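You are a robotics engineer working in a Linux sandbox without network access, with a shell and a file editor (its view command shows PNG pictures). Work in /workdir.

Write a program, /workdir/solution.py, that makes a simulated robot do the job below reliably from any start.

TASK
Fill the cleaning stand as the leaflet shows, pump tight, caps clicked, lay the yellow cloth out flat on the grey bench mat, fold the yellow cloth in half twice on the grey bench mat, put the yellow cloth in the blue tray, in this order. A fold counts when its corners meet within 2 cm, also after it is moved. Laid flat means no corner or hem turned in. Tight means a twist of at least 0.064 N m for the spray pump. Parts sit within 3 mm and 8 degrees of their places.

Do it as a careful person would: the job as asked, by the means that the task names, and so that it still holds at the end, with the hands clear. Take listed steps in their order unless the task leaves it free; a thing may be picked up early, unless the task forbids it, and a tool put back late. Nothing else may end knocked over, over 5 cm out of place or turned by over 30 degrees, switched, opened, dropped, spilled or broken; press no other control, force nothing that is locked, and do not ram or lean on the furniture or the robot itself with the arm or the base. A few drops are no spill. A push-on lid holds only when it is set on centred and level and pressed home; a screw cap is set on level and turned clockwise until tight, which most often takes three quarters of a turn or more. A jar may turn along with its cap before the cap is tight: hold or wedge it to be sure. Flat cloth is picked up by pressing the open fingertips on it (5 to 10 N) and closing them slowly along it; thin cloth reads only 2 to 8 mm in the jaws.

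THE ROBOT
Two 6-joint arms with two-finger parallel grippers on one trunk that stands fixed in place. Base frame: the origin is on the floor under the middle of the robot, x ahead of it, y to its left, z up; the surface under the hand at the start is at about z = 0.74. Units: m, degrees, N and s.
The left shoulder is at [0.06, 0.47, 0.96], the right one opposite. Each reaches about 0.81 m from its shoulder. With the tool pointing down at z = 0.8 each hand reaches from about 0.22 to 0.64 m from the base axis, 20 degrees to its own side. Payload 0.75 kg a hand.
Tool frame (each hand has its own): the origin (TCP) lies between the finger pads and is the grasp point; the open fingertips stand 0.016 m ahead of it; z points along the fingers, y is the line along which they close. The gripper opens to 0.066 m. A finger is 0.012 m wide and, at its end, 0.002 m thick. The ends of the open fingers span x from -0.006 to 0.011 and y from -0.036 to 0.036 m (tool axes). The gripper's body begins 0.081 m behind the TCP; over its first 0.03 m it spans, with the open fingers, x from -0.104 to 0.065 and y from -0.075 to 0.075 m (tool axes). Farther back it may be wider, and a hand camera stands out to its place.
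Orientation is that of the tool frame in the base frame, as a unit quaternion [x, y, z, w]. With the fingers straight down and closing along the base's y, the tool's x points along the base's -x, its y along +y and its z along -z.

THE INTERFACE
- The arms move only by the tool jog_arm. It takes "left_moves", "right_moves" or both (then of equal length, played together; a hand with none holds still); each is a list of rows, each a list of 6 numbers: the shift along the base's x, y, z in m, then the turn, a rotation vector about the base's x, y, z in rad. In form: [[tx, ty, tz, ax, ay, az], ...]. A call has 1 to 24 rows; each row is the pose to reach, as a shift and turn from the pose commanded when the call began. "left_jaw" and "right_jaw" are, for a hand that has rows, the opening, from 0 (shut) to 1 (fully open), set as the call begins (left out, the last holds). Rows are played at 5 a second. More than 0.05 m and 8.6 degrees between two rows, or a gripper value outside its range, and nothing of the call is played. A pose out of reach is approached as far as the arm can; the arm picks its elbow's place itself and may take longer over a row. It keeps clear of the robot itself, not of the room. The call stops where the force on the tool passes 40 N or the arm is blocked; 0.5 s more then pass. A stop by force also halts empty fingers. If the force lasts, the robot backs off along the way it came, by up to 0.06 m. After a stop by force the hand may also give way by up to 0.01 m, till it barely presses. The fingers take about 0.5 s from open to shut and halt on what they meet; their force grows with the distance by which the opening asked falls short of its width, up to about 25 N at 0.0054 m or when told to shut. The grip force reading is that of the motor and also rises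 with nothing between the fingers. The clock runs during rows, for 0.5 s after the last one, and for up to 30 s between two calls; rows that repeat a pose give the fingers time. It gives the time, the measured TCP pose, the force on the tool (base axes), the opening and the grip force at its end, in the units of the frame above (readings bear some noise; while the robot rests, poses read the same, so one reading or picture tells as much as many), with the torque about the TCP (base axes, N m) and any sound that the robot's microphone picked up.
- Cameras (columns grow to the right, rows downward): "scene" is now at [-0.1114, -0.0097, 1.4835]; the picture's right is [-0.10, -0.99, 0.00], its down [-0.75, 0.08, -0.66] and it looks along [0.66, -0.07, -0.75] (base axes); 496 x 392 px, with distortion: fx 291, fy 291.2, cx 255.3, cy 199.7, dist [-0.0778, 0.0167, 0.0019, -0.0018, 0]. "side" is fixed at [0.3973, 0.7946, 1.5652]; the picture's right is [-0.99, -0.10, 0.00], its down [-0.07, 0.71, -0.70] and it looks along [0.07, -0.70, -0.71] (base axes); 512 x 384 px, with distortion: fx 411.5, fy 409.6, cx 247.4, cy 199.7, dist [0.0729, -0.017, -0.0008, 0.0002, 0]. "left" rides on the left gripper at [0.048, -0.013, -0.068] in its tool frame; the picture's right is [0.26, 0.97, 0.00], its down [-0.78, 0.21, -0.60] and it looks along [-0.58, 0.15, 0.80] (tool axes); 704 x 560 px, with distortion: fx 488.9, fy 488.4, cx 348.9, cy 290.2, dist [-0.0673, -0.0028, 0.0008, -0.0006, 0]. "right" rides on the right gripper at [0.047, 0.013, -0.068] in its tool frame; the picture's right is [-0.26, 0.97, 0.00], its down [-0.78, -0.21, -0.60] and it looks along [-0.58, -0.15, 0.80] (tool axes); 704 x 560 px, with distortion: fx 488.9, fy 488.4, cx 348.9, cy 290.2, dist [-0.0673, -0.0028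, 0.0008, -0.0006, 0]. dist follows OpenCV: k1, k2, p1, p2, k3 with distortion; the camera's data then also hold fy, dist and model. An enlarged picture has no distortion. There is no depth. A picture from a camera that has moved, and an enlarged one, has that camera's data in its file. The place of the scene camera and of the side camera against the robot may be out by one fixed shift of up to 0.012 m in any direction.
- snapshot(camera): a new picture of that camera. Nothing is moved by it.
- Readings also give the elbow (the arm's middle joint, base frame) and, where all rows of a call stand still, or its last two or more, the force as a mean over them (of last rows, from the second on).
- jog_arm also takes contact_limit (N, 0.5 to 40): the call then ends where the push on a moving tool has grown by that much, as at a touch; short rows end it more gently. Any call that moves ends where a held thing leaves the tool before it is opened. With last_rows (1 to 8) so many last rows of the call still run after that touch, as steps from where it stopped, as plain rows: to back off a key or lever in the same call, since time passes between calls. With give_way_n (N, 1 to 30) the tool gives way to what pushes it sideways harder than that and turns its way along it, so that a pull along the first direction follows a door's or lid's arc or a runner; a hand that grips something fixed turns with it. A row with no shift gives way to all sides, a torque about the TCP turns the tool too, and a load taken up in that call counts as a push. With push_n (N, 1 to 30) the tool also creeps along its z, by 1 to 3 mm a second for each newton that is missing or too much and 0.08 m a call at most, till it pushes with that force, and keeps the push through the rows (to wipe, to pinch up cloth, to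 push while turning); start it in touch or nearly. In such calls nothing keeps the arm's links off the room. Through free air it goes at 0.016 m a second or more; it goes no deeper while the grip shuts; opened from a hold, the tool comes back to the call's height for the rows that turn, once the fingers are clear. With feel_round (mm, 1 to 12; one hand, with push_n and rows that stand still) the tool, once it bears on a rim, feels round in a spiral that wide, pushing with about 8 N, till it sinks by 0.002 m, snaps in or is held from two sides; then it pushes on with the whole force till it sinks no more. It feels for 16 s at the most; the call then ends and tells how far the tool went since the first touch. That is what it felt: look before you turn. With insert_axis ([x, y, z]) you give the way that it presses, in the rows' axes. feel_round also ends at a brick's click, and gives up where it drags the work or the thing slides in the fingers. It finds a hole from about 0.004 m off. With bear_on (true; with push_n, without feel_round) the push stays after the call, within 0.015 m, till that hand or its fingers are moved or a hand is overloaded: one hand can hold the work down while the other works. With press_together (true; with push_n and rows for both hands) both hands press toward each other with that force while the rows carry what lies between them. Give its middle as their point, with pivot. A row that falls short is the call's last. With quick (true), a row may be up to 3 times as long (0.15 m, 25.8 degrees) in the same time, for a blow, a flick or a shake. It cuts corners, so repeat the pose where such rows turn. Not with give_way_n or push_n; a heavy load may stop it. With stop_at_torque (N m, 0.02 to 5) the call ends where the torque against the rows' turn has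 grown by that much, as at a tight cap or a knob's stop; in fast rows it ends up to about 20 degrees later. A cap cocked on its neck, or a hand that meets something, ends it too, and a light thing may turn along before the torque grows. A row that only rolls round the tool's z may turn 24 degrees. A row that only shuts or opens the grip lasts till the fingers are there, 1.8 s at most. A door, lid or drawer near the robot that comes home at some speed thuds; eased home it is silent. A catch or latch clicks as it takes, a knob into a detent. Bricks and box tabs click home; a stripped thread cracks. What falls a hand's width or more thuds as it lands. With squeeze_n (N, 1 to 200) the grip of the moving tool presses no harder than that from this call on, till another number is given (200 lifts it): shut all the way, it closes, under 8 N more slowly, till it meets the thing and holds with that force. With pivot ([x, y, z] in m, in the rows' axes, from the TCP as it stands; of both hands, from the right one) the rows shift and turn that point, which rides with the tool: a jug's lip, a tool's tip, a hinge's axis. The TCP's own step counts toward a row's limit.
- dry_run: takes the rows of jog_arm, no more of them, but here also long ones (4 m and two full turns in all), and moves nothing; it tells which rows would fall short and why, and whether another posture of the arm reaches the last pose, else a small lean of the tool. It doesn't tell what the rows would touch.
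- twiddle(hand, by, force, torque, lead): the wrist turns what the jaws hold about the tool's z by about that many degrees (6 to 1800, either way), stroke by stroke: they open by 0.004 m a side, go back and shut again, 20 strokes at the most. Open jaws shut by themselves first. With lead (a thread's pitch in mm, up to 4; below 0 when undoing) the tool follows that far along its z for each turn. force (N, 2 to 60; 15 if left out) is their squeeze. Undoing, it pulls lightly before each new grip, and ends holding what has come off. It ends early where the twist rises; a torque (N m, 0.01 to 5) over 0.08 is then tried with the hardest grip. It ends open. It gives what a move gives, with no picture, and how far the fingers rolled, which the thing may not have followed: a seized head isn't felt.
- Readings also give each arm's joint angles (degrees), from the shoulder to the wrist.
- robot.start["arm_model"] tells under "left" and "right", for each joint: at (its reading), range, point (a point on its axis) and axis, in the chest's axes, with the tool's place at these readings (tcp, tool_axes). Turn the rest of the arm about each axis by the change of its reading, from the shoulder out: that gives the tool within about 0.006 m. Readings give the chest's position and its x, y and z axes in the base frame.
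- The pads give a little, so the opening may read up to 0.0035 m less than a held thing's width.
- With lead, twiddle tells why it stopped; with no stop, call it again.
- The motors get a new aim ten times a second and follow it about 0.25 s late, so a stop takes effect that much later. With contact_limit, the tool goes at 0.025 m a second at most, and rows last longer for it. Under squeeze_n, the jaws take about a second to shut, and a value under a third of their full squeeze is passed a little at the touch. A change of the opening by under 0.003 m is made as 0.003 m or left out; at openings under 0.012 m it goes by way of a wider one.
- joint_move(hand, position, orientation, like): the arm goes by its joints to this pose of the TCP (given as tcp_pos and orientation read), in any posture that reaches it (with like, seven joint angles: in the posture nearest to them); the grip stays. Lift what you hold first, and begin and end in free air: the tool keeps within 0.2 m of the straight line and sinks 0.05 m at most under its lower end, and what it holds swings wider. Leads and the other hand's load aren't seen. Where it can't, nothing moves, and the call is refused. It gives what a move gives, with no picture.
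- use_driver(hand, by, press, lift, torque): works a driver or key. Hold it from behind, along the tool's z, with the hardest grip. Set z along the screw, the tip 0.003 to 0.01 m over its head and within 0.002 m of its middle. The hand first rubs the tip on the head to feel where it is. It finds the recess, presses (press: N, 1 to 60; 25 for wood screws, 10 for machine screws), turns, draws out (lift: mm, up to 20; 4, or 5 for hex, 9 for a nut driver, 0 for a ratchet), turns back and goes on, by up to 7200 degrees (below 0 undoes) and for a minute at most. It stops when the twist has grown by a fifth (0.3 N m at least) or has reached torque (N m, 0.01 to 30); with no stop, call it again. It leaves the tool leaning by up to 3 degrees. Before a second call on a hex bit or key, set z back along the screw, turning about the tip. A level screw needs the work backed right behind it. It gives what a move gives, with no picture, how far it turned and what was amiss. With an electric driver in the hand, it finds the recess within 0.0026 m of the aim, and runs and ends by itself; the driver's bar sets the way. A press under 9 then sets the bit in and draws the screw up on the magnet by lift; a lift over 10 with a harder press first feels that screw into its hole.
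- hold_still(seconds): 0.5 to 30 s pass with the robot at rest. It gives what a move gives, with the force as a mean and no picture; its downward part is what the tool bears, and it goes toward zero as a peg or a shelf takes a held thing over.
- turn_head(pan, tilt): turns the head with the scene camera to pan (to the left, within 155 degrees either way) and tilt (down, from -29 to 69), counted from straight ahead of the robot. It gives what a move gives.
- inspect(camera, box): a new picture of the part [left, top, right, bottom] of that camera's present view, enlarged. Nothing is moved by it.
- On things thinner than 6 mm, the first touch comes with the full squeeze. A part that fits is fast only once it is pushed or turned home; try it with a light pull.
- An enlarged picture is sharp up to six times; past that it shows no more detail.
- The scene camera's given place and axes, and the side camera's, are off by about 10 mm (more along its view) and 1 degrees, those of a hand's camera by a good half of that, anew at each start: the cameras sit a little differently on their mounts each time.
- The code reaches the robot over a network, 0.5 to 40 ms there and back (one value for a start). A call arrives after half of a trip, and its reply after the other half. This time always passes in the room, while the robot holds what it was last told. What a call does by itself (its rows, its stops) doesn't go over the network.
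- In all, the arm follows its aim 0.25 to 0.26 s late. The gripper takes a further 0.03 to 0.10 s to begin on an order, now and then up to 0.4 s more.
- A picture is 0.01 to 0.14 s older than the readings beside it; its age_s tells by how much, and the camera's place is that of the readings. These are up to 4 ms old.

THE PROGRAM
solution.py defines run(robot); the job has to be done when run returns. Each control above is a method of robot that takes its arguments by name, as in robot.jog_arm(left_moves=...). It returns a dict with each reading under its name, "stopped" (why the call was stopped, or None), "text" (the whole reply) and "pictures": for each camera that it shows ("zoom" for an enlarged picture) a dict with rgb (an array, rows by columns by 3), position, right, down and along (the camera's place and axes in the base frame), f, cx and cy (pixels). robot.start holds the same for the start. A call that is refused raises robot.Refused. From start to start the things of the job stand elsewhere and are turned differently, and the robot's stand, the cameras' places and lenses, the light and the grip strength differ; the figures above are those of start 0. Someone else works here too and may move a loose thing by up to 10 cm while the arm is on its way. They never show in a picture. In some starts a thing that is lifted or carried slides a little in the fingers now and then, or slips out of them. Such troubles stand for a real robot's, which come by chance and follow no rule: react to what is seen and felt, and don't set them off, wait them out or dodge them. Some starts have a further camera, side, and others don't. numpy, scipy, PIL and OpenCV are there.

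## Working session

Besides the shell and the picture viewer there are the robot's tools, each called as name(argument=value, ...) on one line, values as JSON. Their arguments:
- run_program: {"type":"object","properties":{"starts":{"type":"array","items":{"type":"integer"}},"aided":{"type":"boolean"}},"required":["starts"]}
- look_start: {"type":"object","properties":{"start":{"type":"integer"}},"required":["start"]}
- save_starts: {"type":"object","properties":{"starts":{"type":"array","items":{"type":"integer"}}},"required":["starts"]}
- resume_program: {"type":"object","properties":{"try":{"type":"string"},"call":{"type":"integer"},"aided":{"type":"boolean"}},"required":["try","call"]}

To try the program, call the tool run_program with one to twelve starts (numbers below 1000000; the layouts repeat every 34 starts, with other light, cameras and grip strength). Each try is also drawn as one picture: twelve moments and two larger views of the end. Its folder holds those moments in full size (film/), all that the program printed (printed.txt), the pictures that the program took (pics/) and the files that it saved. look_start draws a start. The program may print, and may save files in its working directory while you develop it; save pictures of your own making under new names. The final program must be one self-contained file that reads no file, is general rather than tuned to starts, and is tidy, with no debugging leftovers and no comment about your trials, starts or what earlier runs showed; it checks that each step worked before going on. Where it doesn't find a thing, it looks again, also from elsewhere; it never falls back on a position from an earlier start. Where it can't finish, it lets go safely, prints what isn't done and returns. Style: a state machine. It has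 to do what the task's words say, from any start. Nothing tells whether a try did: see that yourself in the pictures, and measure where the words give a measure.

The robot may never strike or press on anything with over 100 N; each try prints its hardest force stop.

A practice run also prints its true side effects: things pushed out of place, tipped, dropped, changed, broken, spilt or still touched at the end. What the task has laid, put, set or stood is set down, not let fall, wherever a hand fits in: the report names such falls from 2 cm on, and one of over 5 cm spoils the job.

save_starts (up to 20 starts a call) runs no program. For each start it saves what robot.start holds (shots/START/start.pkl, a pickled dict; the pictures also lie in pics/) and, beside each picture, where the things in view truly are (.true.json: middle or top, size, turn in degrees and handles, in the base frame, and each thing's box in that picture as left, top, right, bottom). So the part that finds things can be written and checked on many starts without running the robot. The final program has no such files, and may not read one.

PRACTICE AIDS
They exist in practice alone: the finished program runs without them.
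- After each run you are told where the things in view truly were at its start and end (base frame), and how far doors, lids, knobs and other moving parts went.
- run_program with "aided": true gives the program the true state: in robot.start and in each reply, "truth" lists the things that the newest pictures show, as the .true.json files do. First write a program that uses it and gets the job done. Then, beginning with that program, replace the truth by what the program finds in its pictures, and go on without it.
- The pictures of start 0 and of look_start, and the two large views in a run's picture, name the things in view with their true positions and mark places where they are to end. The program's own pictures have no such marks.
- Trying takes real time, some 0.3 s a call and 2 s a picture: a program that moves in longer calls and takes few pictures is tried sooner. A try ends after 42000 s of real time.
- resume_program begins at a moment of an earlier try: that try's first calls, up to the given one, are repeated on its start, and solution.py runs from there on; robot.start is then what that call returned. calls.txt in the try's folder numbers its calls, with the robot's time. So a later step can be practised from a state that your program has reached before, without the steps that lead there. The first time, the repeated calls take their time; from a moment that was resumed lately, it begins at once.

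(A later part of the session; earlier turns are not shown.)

```bash
cd /workdir/dev; (time python3 t_cplan.py 18 25 10 11 22 29 0 5) 2>&1 | cut -c1-260
```

```text
18 0.40 -0.43 pl 0.263 +0.290 |nohang cloth is out lay 0.31 49 away 0.24 26 away 0.27 46 L2 |f1 x0.295 -90/4 -90/4 y-0.12 th-18 max 64 22 rel 29,9 |f2 67/24 -86/32 g59 7,16 -1,16 -12,16|stow 4.8s
25 0.45 -0.53 pl 0.278 +0.290 |h lay 0.30 76 away 0.20 38|noagain there is no room to lay the cloth out |f1 x0.280 -91/11 -90/4 y-0.15 th-6 max 79 17 rel 39,6 |f2 -103/32 -90/28 g60 9,9 5,9 -5,9|stow 4.2s
10 0.45 -0.48 pl 0.268 +0.290 |nohang cloth is out lay 0.33 65 away 0.27 44 away 0.20 44 L2 |f1 x0.280 -90/4 -90/4 y-0.12 th0 max 64 24 rel 27,14 |f2 -96/28 -83/32 g55 9,9 9,9 5,9|stow 4.7s
11 0.45 -0.48 pl 0.278 +0.290 |nohang cloth is out lay 0.36 78 away 0.24 34 away 0.17 40 L2 |f1 x0.295 -90/4 -90/4 y-0.12 th0 max 65 28 rel 30,8 |f2 -97/32 -84/28 g60 9,9 9,9 7,9|stow 4.7s
22 0.45 -0.48 pl 0.278 +0.290 |nohang cloth is out lay 0.34 69 away 0.24 34 away 0.17 40 L2 |f1 x0.295 -90/4 -90/4 y-0.12 th0 max 65 28 rel 30,14 |f2 -97/32 -84/28 g60 9,9 9,9 7,9|stow 4.8s
29 0.44 -0.48 pl 0.278 +0.290 |nohang cloth is out lay 0.34 69 away 0.24 34 away 0.17 42 L2 |f1 x0.295 -90/4 -90/4 y-0.12 th0 max 65 28 rel 30,14 |f2 -97/32 -84/28 g60 9,9 9,9 7,9|stow 4.8s
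 0 0.49 -0.33 pl 0.326 +0.290 |h lay 0.34 50 away 0.27 20 away 0.27 37 far L R |f1 x0.316 -90/4 -90/4 y-0.06 th0 max 50 44 rel 17,19 |f2 -96/28 -83/32 g55 9,9 9,9 7,9|stow 6.2s
 5 0.45 -0.33 pl 0.268 +0.290 |nohang cloth is out lay 0.28 29 away 0.27 13 away 0.27 37 R |f1 x0.295 -90/4 -90/4 y-0.09 th0 max 57 32 rel 23,12 |f2 -96/28 -83/32 g55 9,9 9,9 9,9|stow 5.2s

real	0m39.922s
user	0m39.921s
sys	0m0.038s
```

```bash
cd /workdir/dev; cat > t_tmp.py <<'E'
from t_ev import *
import re
np.set_printoptions(precision=0,suppress=True,linewidth=240)
for r in folds('028'):
    if r['layers']!=1: continue
    N=open('/workdir/runs/'+r['dir']+'/notes.txt').read()
    M=[(int(m[0]),m[1]) for m in re.findall(r'\[(\d+) \d+s\]\s+FOLD 1 (\[\[.*\n.*\]\])',N)]; m=[x for x in M if x[0]<r['corners']['n']][-1]
    print(r['dir'],'plan',np.array(re.findall(r'-?\d\.\d*',m[1]),float)[[0,1,3,4]]*1e3,'sight0',r['ends'][0]['data'][:,:2].ravel()*1e3,'final',r['folded']['ends'][:,:2].ravel()*1e3)
E
python3 t_tmp.py
```

```text
028_start144 plan [ 260. -140.  560. -140.] sight0 [ 261. -187.  557. -186.] final [ 261. -185.  558. -188.]
028_start146 plan [ 290. -200.  590. -200.] sight0 [ 300. -244.  593. -246.] final [ 300. -238.  594. -249.]
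028_start173 plan [ 290. -130.  590. -130.] sight0 [ 299. -176.  591. -179.] final [ 300. -172.  592. -183.]
028_start195 plan [ 290. -200.  590. -270.] sight0 [ 286. -238.  576. -302.] final [ 286. -236.  577. -303.]
028_start45 plan [ 290. -200.  590. -200.] sight0 [ 292. -246.  587. -244.] final [ 292. -245.  587. -245.]
028_start52 plan [ 290. -190.  580. -280.] sight0 [ 281. -227.  560. -323.] final [ 282. -226.  561. -325.]
028_start52 plan [ 290. -190.  580. -280.] sight0 [ 281. -236.  563. -318.] final [ 281. -236.  563. -319.]
028_start69 plan [290. -80. 590. -80.] sight0 [ 296. -132.  595. -123.] final [ 295. -128.  596. -126.]
028_start84 plan [ 320. -130.  620. -130.] sight0 [ 326. -160.  625. -163.] final [ 327. -152.  627. -170.]
028_start84 plan [ 320. -130.  620. -130.] sight0 [ 325. -169.  622. -161.] final [ 325. -166.  626. -164.]
028_start98 plan [ 320. -130.  620. -130.] sight0 [ 325. -166.  621. -174.] final [ 325. -164.  622. -177.]
028_start98 plan [ 320. -130.  620. -130.] sight0 [ 328. -189.  623. -182.] final [ 328. -187.  624. -185.]
```

```bash
cd /workdir/dev; python3 t_insp.py 028 1 ; sed -n 1,210p ../parts/p00_base.py | grep -n "def \|^class \|^[A-Z_]* *=" | head -80; grep -n "def \|^class " ../parts/p20_body.py ../parts/p30_calib.py ../parts/p40_arm.py ../parts/p50_shapes.py ../parts/p60_see.py ../parts/p65_bench.py ../parts/p72_mover.py | cut -d: -f3- | tr '\n' ';' | sed 's/  */ /g'
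```

```text
16
18:MM = 1e-3
19:DEG = np.pi / 180
20:UP = np.array([0.0, 0.0, 1.0])
21:TABLE = 0.74
22:HANDS = ("left", "right")
25:class Trouble(Exception):
29:def note(*words):
34:def probe(*words):
40:def unit(v):
45:def length(v):
49:def wrap(angle):
53:def heading(angle):
57:def bearing(v):
61:def at_height(point, z):
65:def rot_y(a):
70:def rot_z(a):
75:def turn(rotvec):
79:def rotvec_of(matrix):
83:def turn_between(a, b):
89:def angle_between(a, b):
93:def across(axis):
99:def frame_along(way):
103:def tool_down(yaw, tilt=0.0):
108:class Pose:
111:    def __init__(self, p, R):
115:    def __mul__(self, other):
118:    def inverse(self):
121:    def world(self, points):
124:    def local(self, points):
127:    def shifted(self, shift):
130:    def nudged(self, six):
134:    def offset_to(self, other):
138:    def toward(self, other, share):
145:class View:
148:    def __init__(self, picture, camera, basis, pose):
158:    def project(self, points):
171:    def undistort(self, pixels):
178:    def rays(self, pixels):
182:    def on_level(self, pixels, z):
187:    def shows(self, pixels, margin=0):
192:    def pick(self, image, pixels):
196:    def pixel_size(self, point):
200:def sample(image, pixels):
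206:def given_pose(picture):
def finger_pieces(width):;def body_pieces():;def skin(corners, spacing):;def finger_skin(width):;def link_piece(start, end, radius):;def arm_pieces(hand, q, width):;def arm_skin(hand, pose, width):;def hide_pieces(view, pieces):;def within_reach(hand, pose, bend=16 * DEG):;def fingertip_drop(R, width):;class Calibration:; def __init__(self):; def offsets(self, hand):; def tool_pose(self, hand, q):; def joints_for(self, hand, pose):; def mount(self, hand, values=None):; def camera_pose(self, camera, basis, values=None):; def solve(self, shots):; def linearise(self, shots, slack):; def schur_step(self, by_unknown, by_point, miss, point_of, slack, fingers):; def fit_mount(self, hand, fingers):;def feature_tracks(views):; def root(node):;def nearest_to_rays(origins, rays):;def straight(hand, start, end, step):;def by_joints(hand, start, end, step):;def eased(move, step):;def fits_rows(hand, aims):;class Arm:; def __init__(self, hand, calibration, reply):; def read(self, reply):; def pose(self):; def give(self, q):; def aims_along(self, poses):; def resting(self):; def pushing(self, force):;class Cell:; def __init__(self, robot):; def call(self, control, **arguments):; def anchor(self, hand, pose):; def play(self, aims, jaws=None, **options):; def lose_anchor(self, hand):; def follow(self, paths, jaws=None, **options):; def move(self, hand, pose, step=0.04, jaw=None, **options):; def move_both(self, poses, step=0.04, jaws=None, **options):; def grip(self, jaws, rows=1, **options):; def view(self, camera, around=None, margin=0.0):; def placed(self, camera, picture):; def hide_arms(self, view):;def looking_at(hand, place, yaw, target):;def ring(centre, radius, spacing):;def line(start, end, spacing):;def joined(curves):;class Turned:; def __init__(self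, profile, marks=(), spacing=2.0):; def radius_at(self, z):; def skin(self):; def distance(self, points):; def hides(self, points, eye):; def edges(self, eye):; def facing(points, k):;class Squeezed(Turned):; def __init__(self, shape, share):; def edges(self, eye):;class Slab:; def __init__(self, size, corner, holes=(), spacing=3.0):; def distance(self, points):; def hides(self, points, eye):; def edges(self, eye):;class Tray(Slab):; def distance(self, points):;class Thing:; def __init__(self, shape, pose):; def point(self, height):; def distance(self, points):; def edges(self, view, others=()):; def covered(self, points, view, others):; def in_line_with(self, other, eye):;def gradients(view, blur):;def edge_strength(view, pixels, normals, blur):;def twists(shifts=(), turns=(), about=np.zeros(3)):;def twisted(pose, twist):;def take_best(thing, views, tries, others=(), coarse=1.0 * MM):;def fit_edges(thing, views, freedom, others=(), reaches=(3, 1.8, 1.2, 0.9)):;def grid_of(*axes):;def level_search(reach, step):;def cell_values(grid, points):;def ramp(values, low, high):;def tones(view):;def likeness(tone, colour):;def votes(views, cells, z, radius, colour):;def likely_poses(rest, views, allowed, count):; def mean_of(spots, yaw, weight=1):;def colour_share(name, thing, views, others=()):;def table_freedom(thing, shift):;def home_in(thing, views, others=(), reach=6 * MM):;def is_lying(thing):;def yaw_search(thing, reach, step):;def best_heading(thing, pivot, views, others):; def trial(yaw):;def sharpest(views, point, count):;def search(shape, rest, views, allowed, others=(), count=3):;def find_mat(views):;def find_leaflet(landmarks, stand, mat, view):; def support(plane):;class Bench:; def __init__(self, cell):; def survey(self):; def level(self):; def look_round(self, target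):; def mat_point(self, ahead, right):; def overview(self):; def mark_cloth(self, views):; def open_cells(self, but, margin):; def others(self, *but):; def locate(self, name, views, margin=0.016):; def find_again(self, name):; def forget(self, name):; def on_seat(self, name, seat, more_views=()):; def seat(self, name):; def has_seat(self, name):; def is_by_seat(self, name):; def locate_on_seat(self, name, views):; def refresh_fixtures(self, views):; def refresh(self, more_views=()):; def room(self, points, ignore=()):; def arm_room(self, hand, pose, width, ignore=()):;class Mover:; def __init__(self, bench):; def travel(self, goals, width=None, load=None):; def park(self, hands=HANDS):; def withdraw(self, hand):;
```

View /tmp/m.png

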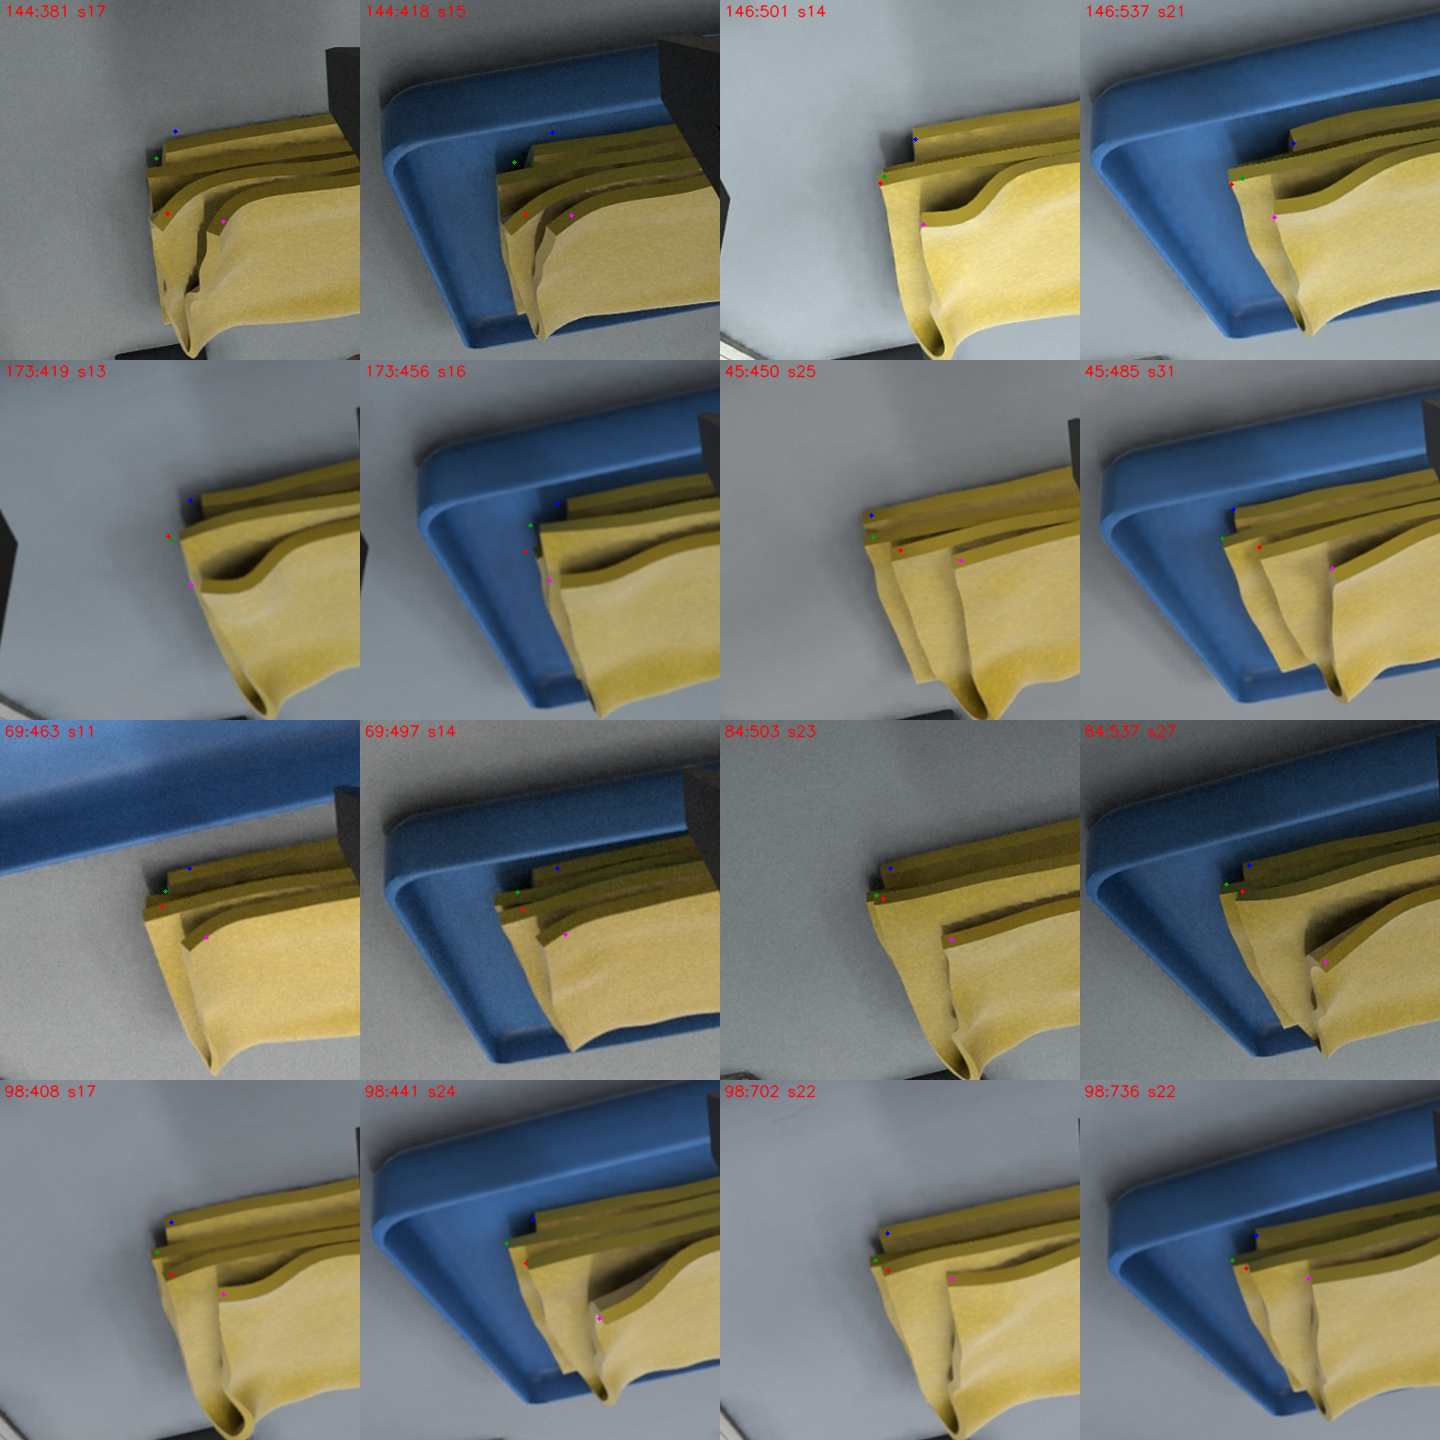

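```bash
cd /workdir/dev; cat > t_vf.py <<'E'
"""verifier samples: cache of side views with truth"""
from t_ev import *
import os
def samples(runs):
    out=[]
    for run in runs:
        f='/tmp/vf_%s.pkl'%run
        if not os.path.exists(f):
            S=[]
            for d in sorted(glob.glob(f'/workdir/runs/{run}_start*')):
                E=events(d); R=None
                for k,e in enumerate(E):
                    if e['tag']=='judge': j=e
                    if e['tag']!='inspected' or not e['data'][1]: continue
                    R=R or Run(d.split('/')[-1]); n=int(e['data'][1]); v=masked(R,n)
                    m=max(i for i in R.shots() if i<=j['n'] and R.L[i][1]['args']['camera']=='scene')
                    q=Outline(masked(R,m),4).quad(); C=e['C']; corner=q[length((q-C.mean(0))[:,:2]).argmin()]
                    S.append(dict(name='%s:%d'%(d.split('start')[-1],n),pic=dict(list(R.L[n][1]['pics'].values())[0],rgb=v.rgb),pose=(v.pose.p,v.pose.R),hidden=v.hidden,quad=q,corner=corner,C=C[np.argsort(C[:,2])]))
            pickle.dump(S,open(f,'wb'))
        for s in pickle.load(open(f,'rb')):
            s['view']=View(s['pic'],'right',None,Pose(*s['pose'])); s['view'].hidden=s['hidden']; out.append(s)
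    return out
if __name__=='__main__':
    ims=[];lab=[]
    for s in samples(sys.argv[1:]):
        v,c=s['view'],s['corner']; d=unit(c-s['quad'].mean(0)); side,way=rot_z(-45*DEG)@d,rot_z(45*DEG)@d
        U,V=np.meshgrid(np.arange(-60,20,0.25),np.arange(50,-10,-0.25)); P=at_height(c,TABLE)+U[...,None]*way*MM+V[...,None]*UP*MM
        px=v.project(P.reshape(-1,3)).reshape(*U.shape,2).astype(np.float32); im=cv2.remap(bgr(v),px[...,0],px[...,1],cv2.INTER_LINEAR)
        ims.append(im); lab.append('%s s%.0f'%(s['name'],spread(s['C']))); print(s['name'],((s['C']-s['C'][0])@np.array([way,side,UP]).T*1e3).ravel(),(v.pose.p-c)@np.array([way,side,UP]).T*1e3)
    cv2.imwrite('/tmp/m.png',mont(ims,4,360,lab))
E
python3 t_vf.py 028 031 032 033 034; sed -n 145,210p ../parts/p00_base.py; grep -n "def tones" -A12 ../parts/p60_see.py
```

```text
144:381 [  0.   0.   0.   7.  -5.   5.   7.  -9.  23.  -9. -10.  28.] [ -5. 133.  84.]
144:418 [ 0.  0.  0. 13. -4.  6. 13. -7. 23.  0. -5. 27.] [ -4. 131.  84.]
146:501 [ 0.  0.  0. 11. -8.  6. 13. -2. 12.  2. -6. 26.] [ -1. 146.  88.]
146:537 [ 0.  0.  0. 18. -9.  4. 21.  1. 11. 10.  1. 24.] [ -4. 148.  89.]
173:419 [  0.   0.   0.   8.  -6.   9.   8.   3.  13.   5. -10.  24.] [ -3. 154.  95.]
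173:456 [ 0.  0.  0.  9.  5.  9. 13. -9.  9.  7. -7. 22.] [ -7. 155.  96.]
45:450 [  0.   0.   0.   1.  -3.   6.  -7.  -1.  14. -24.  -1.  21.] [ -7. 142.  89.]
45:485 [  0.   0.   0.   5.  -3.   8.  -6.  -2.  14. -26.  -1.  26.] [ -8. 142.  88.]
69:463 [ 0.  0.  0.  9. -5.  4. 10.  0. 12. -1. -2. 24.] [ -7. 141.  86.]
69:497 [ 0.  0.  0. 14. -2.  5. 13.  1. 13.  2.  2. 24.] [ -7. 140.  86.]
84:503 [  0.   0.   0.   6.  -5.   5.   3.   1.  11. -14. -13.  21.] [ -5. 132.  85.]
84:537 [  0.   0.   0.   8.  -1.   5.   3.   2.  10. -17. -11.  32.] [ -7. 132.  84.]
98:408 [  0.   0.   0.   6.  -6.   6.   3.  -7.  14. -11.  -7.  24.] [ -7. 134.  81.]
98:441 [  0.   0.   0.  10.  -3.   5.   5.  -3.  13. -13.  -6.  34.] [ -8. 134.  82.]
98:702 [  0.   0.   0.   5.  -6.   5.   1.   2.  14. -17.  -4.  18.] [ -7. 135.  82.]
98:736 [  0.   0.   0.   9.  -2.   6.   4.   3.  13. -13.   4.  20.] [ -8. 134.  81.]
45:43 [  0.   0.   0.   3.  -3.   7. -24.   4.  17. -41.  -4.  21.] [ -8. 143.  89.]
98:43 [ 0.  0.  0. 12. 13.  1.  7. -7.  3. -3. 16. 18.] [ -7. 134.  81.]
45:45 [  0.   0.   0.   2.  -2.   6.   2.  -3.  13. -14.  -8.  20.] [ -8. 143.  90.]
98:43 [  0.   0.   0.  -1.  12.   4.   4.  -5.   4. -15.  14.  20.] [ -7. 135.  81.]
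class View:
    """A picture with the camera that took it: its lens, its pose, and the reading that this is based on."""

    def __init__(self, picture, camera, basis, pose):
        self.rgb, self.camera, self.basis, self.pose = picture["rgb"], camera, basis, pose
        self.postures = {}
        self.focal = np.array([picture["f"], picture.get("fy", picture["f"])], float)
        self.centre = np.array([picture["cx"], picture["cy"]], float)
        self.dist = np.array(picture.get("dist", np.zeros(5)), float)
        self.size = np.array(self.rgb.shape[1::-1])
        self.hidden = np.zeros(self.rgb.shape[:2], bool)
        self.cache = {}

    def project(self, points):
        local = self.pose.local(points)
        flat = local[..., :2] / np.maximum(local[..., 2:], 1e-5)
        if self.dist.any():
            k1, k2, p1, p2, k3 = self.dist
            near = np.clip(flat, -1.1, 1.1)
            x, y = near[..., 0], near[..., 1]
            r2 = x * x + y * y
            gain = r2 * (k1 + r2 * (k2 + r2 * k3))
            flat = flat + np.stack([x * gain + 2 * p1 * x * y + p2 * (r2 + 2 * x * x),
                                    y * gain + 2 * p2 * x * y + p1 * (r2 + 2 * y * y)], -1)
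        return flat * self.focal + self.centre

    def undistort(self, pixels):
        flat = (np.asarray(pixels, float) - self.centre) / self.focal
        if not self.dist.any() or not flat.size:
            return flat
        return cv2.undistortPointsIter(flat.reshape(-1, 1, 2), np.eye(3), self.dist, None, None,
                                       (3, 12, 1e-7)).reshape(flat.shape)

    def rays(self, pixels):
        flat = self.undistort(pixels)
        return unit(np.concatenate([flat, np.ones_like(flat[..., :1])], -1) @ self.pose.R.T)

    def on_level(self, pixels, z):
        """Where the rays through these pixels meet the height z."""
        rays = self.rays(pixels)
        return self.pose.p + rays * ((z - self.pose.p[2]) / np.minimum(rays[..., 2], -0.15))[..., None]

    def shows(self, pixels, margin=0):
        """Which pixels lie in the picture and are not hidden by the robot."""
        inside = ((pixels >= margin) & (pixels <= self.size - 1 - margin)).all(-1)
        return inside & ~self.pick(self.hidden, pixels)

    def pick(self, image, pixels):
        at = np.clip(np.rint(pixels), 0, self.size - 1).astype(int)
        return image[at[..., 1], at[..., 0]]

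    def pixel_size(self, point):
        return length(point - self.pose.p) / self.focal[0]


def sample(image, pixels):
    """The image's values at an array (rows, columns, 2) of places between pixels."""
    at = np.ascontiguousarray(pixels, np.float32)
    return cv2.remap(image, at, None, cv2.INTER_LINEAR, borderMode=cv2.BORDER_REPLICATE)


def given_pose(picture):
    u, _, v = np.linalg.svd(np.c_[picture["right"], picture["down"], picture["along"]])
    return Pose(picture["position"], u @ v)


22:def tones(view):
23-    """Redness, blueness and brightness of each pixel, as logarithms against the grey mat."""
24-    if "tones" not in view.cache:
25-        rgb = cv2.GaussianBlur(view.rgb.astype(np.float32), (0, 0), 0.8)
26-        pixels = view.project(MID_BENCH)
27-        seen = view.pick(rgb, pixels[view.shows(pixels)])
28-        seen = seen[(seen.mean(1) > 70) & (np.ptp(seen, axis=1) < 0.22 * seen.mean(1))]
29-        mat = np.median(seen, 0) if len(seen) > 20 else np.full(3, 128, np.float32)
30-        red, green, blue = cv2.split(np.log(rgb / mat + 0.04))
31-        view.cache["tones"] = np.dstack([red - green, blue - green, np.maximum(np.maximum(red, green), blue)])
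32-    return view.cache["tones"]
33-
34-
```

View /tmp/m.png

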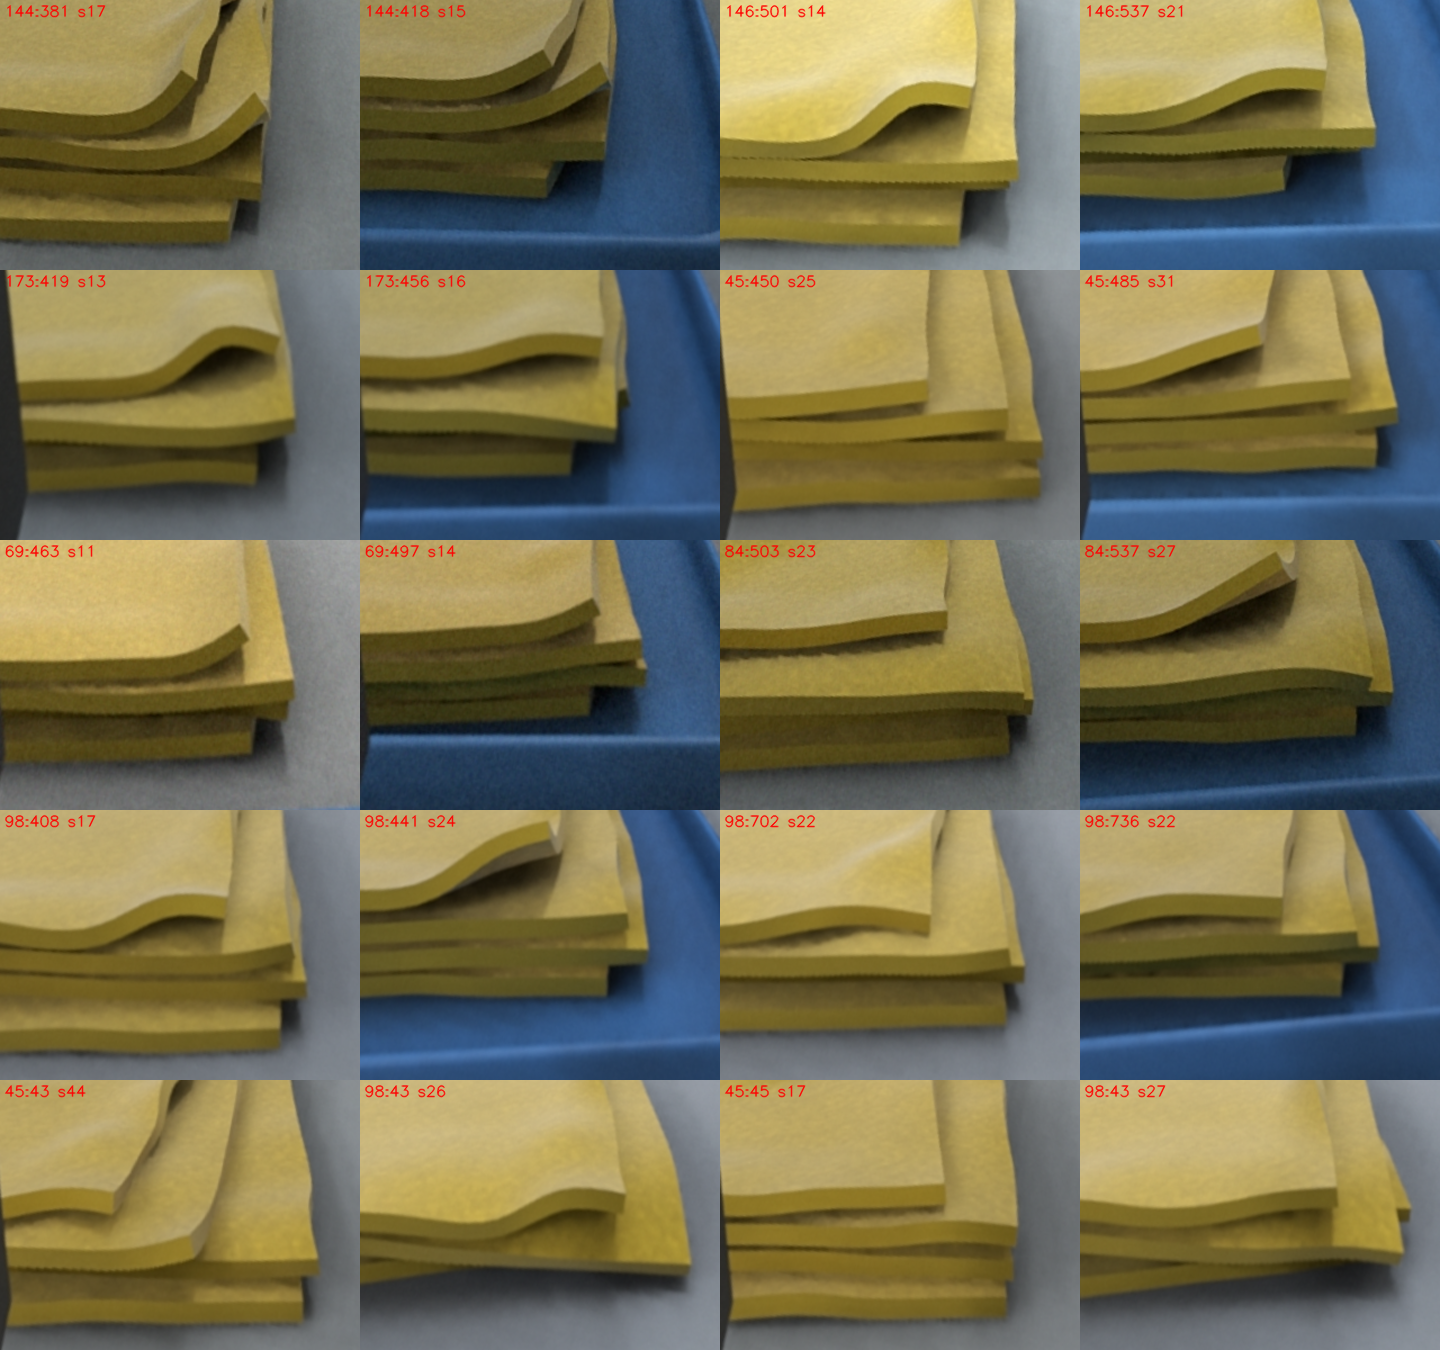

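```bash
cd /workdir/dev; python3 t_insp.py 028 3,4 144,146,173,45,69,84,98 240
```

```text
32
```

View /tmp/m.png

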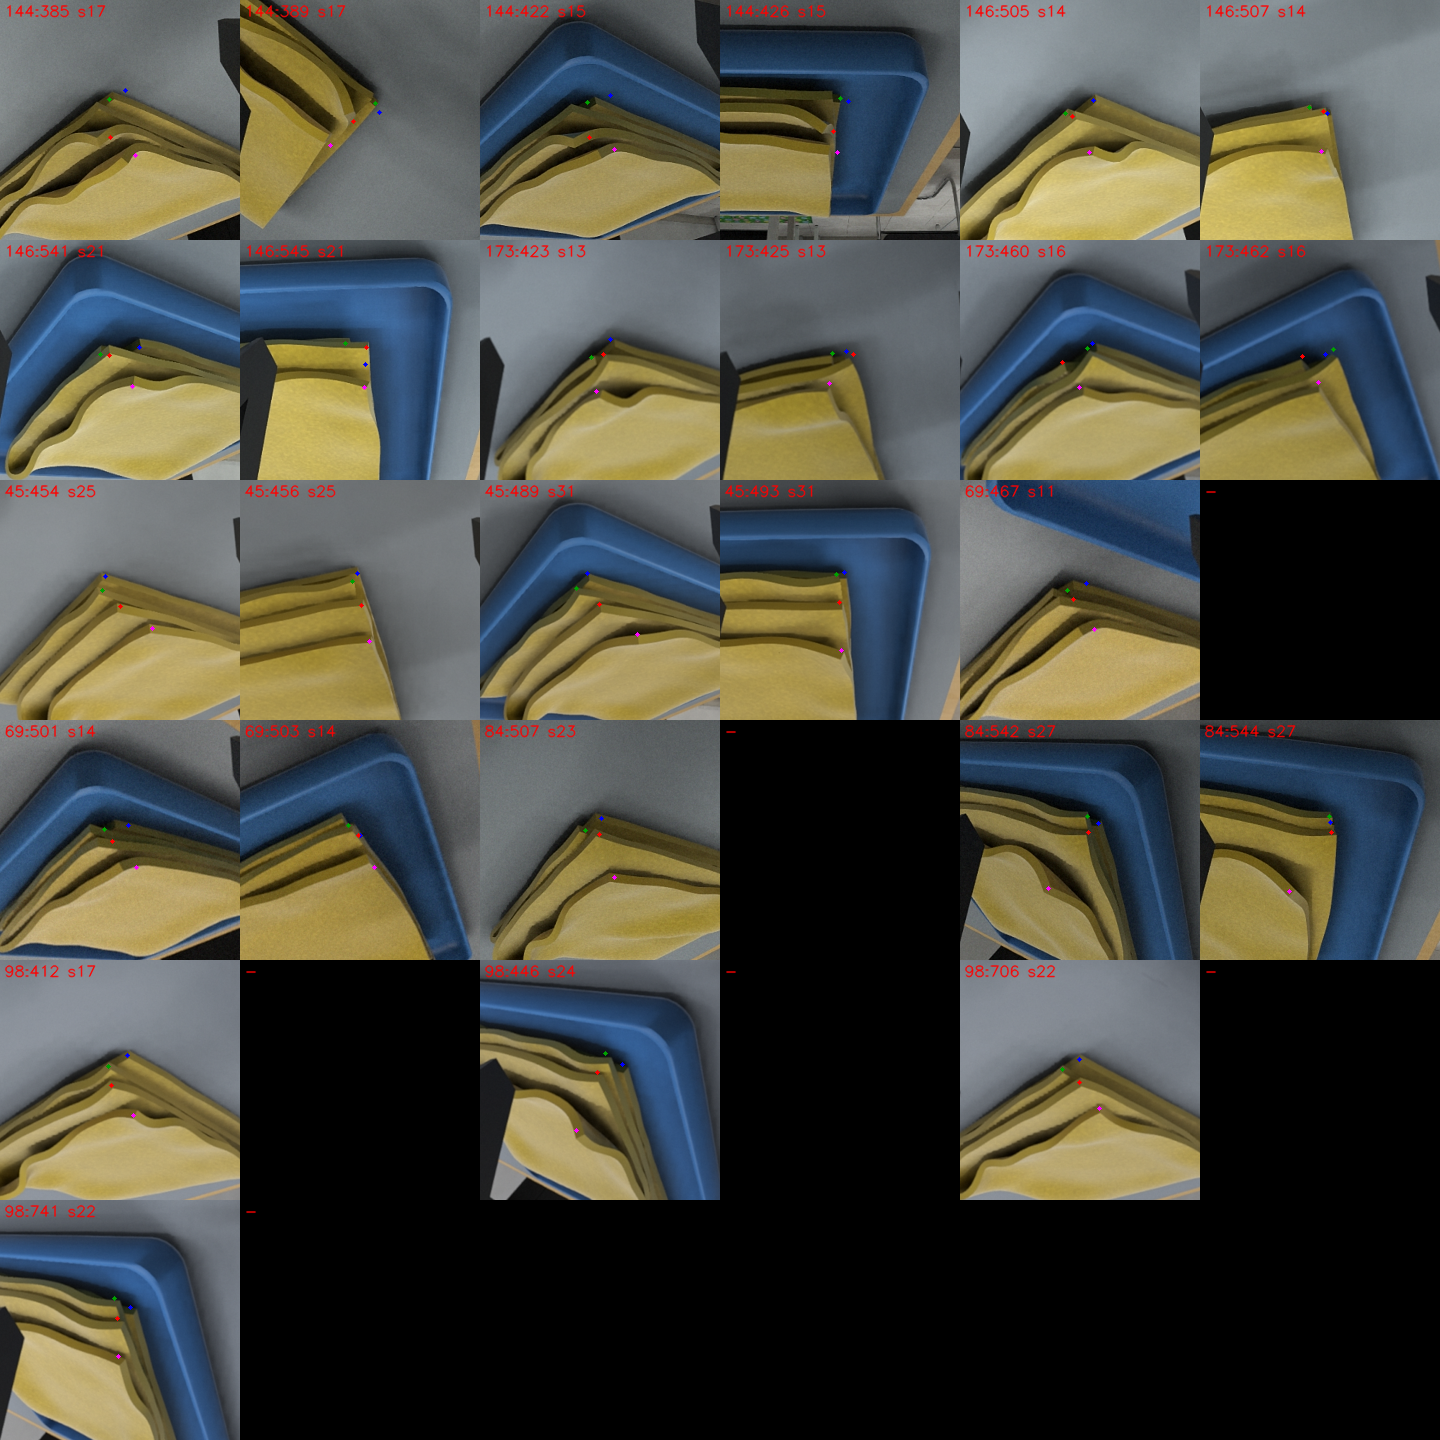

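```bash
cd /workdir/dev; cat > t_vf2.py <<'E'
from t_vf import *
np.set_printoptions(precision=1,suppress=True,linewidth=240)
G=0.0005
def bands(view,corner,way):
    run,rise=np.arange(-0.052,0.02,G),np.arange(-0.012,0.06,G)
    pixels=view.project(at_height(corner,TABLE)+run[:,None,None]*way+rise[:,None]*UP)
    cloth=view.pick(cloth_mask(view),pixels)
    light=sample(tones(view)[...,2],pixels)
    edge=(np.roll(light,-2,1)-np.roll(light,2,1))*ndimage.binary_erosion(cloth,np.ones((1,5)))
    foot=np.where(cloth.any(1),cloth.argmax(1),len(rise))
    low=np.argmax(foot[4:]-foot[:-4]>5)+3
    sm=ndimage.uniform_filter1d(edge,3,0)
    v=np.flatnonzero((sm[:6].mean(0)>0.13)&(rise<0.045))[-1]
    v=v-4+sm[:6].mean(0)[v-4:v+1].argmax(); path=[v]; st=[sm[0,v]]
    for k in range(1,len(run)):
        v=v-1+sm[k,v-1:v+2].argmax()
        if sm[k,v]<max(0.06,0.4*np.median(st[-20:])) or v>len(rise)-4: break
        path.append(v); st.append(sm[k,v])
    out=np.flatnonzero(cloth[:,:max(path[-1],foot[0]+40)].any(1))[-1]
    return dict(px=pixels,edge=edge,cloth=cloth,path=path,low=low,out=out,foot=foot,st=st,thick=(np.mean(path[:20])-foot[:20].mean())*G)
ims=[];lab=[];E=[]
for s in samples(sys.argv[1:]):
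    v,c=s['view'],s['corner']; d=unit(c-s['quad'].mean(0)); side,way=rot_z(-45*DEG)@d,rot_z(45*DEG)@d
    r=bands(v,c,way); im=sample(bgr(v),r['px']).copy(); im[~r['cloth']]//=2
    im[np.arange(len(r['path'])),r['path']]=(255,0,255); im[r['low'],:r['foot'][r['low']-3]+6]=(255,0,0); im[r['out']]=(0,255,0)
    ims.append(cv2.resize(np.ascontiguousarray(im.transpose(1,0,2)[::-1]),None,fx=2,fy=2,interpolation=cv2.INTER_NEAREST)); lab.append('%s s%.0f'%(s['name'],spread(s['C'])))
    a=s['C']@way*1e3; m=np.array([r['out']-len(r['path']),r['out']-r['low']])*G*1e3; t=a.max()-a[[3,0]]; E.append(m-t)
    print(s['name'],'O,B meas',m,'true',t,'thick %.0f'%(r['thick']*1e3),'lat',(s['C']-s['C'][0])@side*1e3,'spread %.0f'%spread(s['C']),'edge %.2f %.2f'%(np.median(r['st']),min(r['st'][:-3] or [0])),sides_of(s['quad'])*1e3)
print(np.median(E,0),np.std(E,0))
cv2.imwrite('/tmp/m.png',mont(ims,5,288,lab))
E
python3 t_vf2.py 028 031 032 033 034
```

```text
144:381 O,B meas [15.   8.5] true [15.9  7.3] thick 28 lat [  0.   -4.7  -8.7 -10.3] spread 17 edge 0.59 0.31 [146.7 154.1 139.  135. ]
144:418 O,B meas [14.  14.5] true [13.1 13.3] thick 24 lat [ 0.  -3.5 -6.5 -5. ] spread 15 edge 0.64 0.61 [150.  147.1 141.3 136.5]
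146:501 O,B meas [ 9. 13.] true [10.4 12.9] thick 22 lat [ 0.  -8.  -2.1 -6.2] spread 14 edge 0.34 0.28 [145.  148.9 135.5 142.9]
146:537 O,B meas [35.5 19.5] true [11.  21.1] thick 18 lat [ 0.  -8.7  1.2  0.6] spread 21 edge 0.51 0.24 [144.8 151.2 135.5 148.1]
173:419 O,B meas [4.5 7.5] true [3.6 8.4] thick 24 lat [ 0.  -6.1  3.  -9.7] spread 13 edge 0.38 0.15 [147.  139.9 141.8 136.6]
173:456 O,B meas [ 4.5 12.5] true [ 5.9 12.7] thick 26 lat [ 0.   4.7 -9.4 -7.2] spread 16 edge 0.37 0.35 [142.9 148.4 131.2 140. ]
45:450 O,B meas [25.   0.5] true [24.9  0.6] thick 25 lat [ 0.  -3.1 -1.1 -1. ] spread 25 edge 0.25 0.22 [148.  143.8 144.9 134.3]
45:485 O,B meas [28.5  4.5] true [31.   4.9] thick 24 lat [ 0.  -3.1 -1.8 -1.3] spread 31 edge 0.29 0.25 [153.1 135.6 137.9 143.4]
69:463 O,B meas [9.5 9. ] true [11.2 10. ] thick 22 lat [ 0.  -4.6  0.3 -1.9] spread 11 edge 0.68 0.44 [149.  146.5 146.  139.3]
69:497 O,B meas [10.  12.5] true [12. 14.] thick 20 lat [ 0. -2.  1.  2.] spread 14 edge 0.72 0.65 [144.7 148.2 150.9 131.5]
84:503 O,B meas [19.   5.5] true [20.2  6. ] thick 30 lat [  0.   -5.4   1.3 -13.2] spread 23 edge 0.42 0.39 [143.8 135.7 145.  145.2]
84:537 O,B meas [21.   7.5] true [25.1  8. ] thick 27 lat [  0.   -0.7   1.7 -11.5] spread 27 edge 0.39 0.22 [136.5 146.9 140.6 140.1]
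98:408 O,B meas [37.   5.5] true [17.4  6.2] thick 27 lat [ 0.  -5.9 -7.5 -7.5] spread 17 edge 0.40 0.17 [146.5 146.  134.3 152. ]
98:441 O,B meas [19.  9.] true [23.3  9.8] thick 23 lat [ 0.  -2.8 -3.4 -6. ] spread 24 edge 0.21 0.07 [140.4 150.8 145.4 142.1]
98:702 O,B meas [20.5  4.5] true [21.9  5.3] thick 25 lat [ 0.  -5.8  1.8 -3.8] spread 22 edge 0.38 0.33 [147.7 148.1 137.7 145.1]
98:736 O,B meas [20.5  8. ] true [21.5  8.8] thick 20 lat [ 0.  -2.1  3.5  3.6] spread 22 edge 0.28 0.18 [139.  148.7 143.1 144.4]
45:43 O,B meas [40.   3.5] true [44.  3.] thick 30 lat [ 0.  -3.   4.2 -3.7] spread 44 edge 0.20 0.14 [145.1 151.5 139.1 136.3]
98:43 O,B meas [13.5  0. ] true [14.7 11.9] thick 13 lat [ 0.  13.4 -7.2 16.3] spread 26 edge 0.45 0.38 [151.  135.  141.2 146. ]
45:45 O,B meas [16.   2.5] true [16.   2.4] thick 27 lat [ 0.  -2.3 -3.5 -7.7] spread 17 edge 0.24 0.22 [149.5 143.2 125.3 133.4]
98:43 O,B meas [15.5  1.5] true [18.9  3.6] thick 18 lat [ 0.  12.  -5.3 14.3] spread 27 edge 0.44 0.40 [147.9 130.8 139.  146.6]
[-1.3 -0.6] [7.3 2.6]
```

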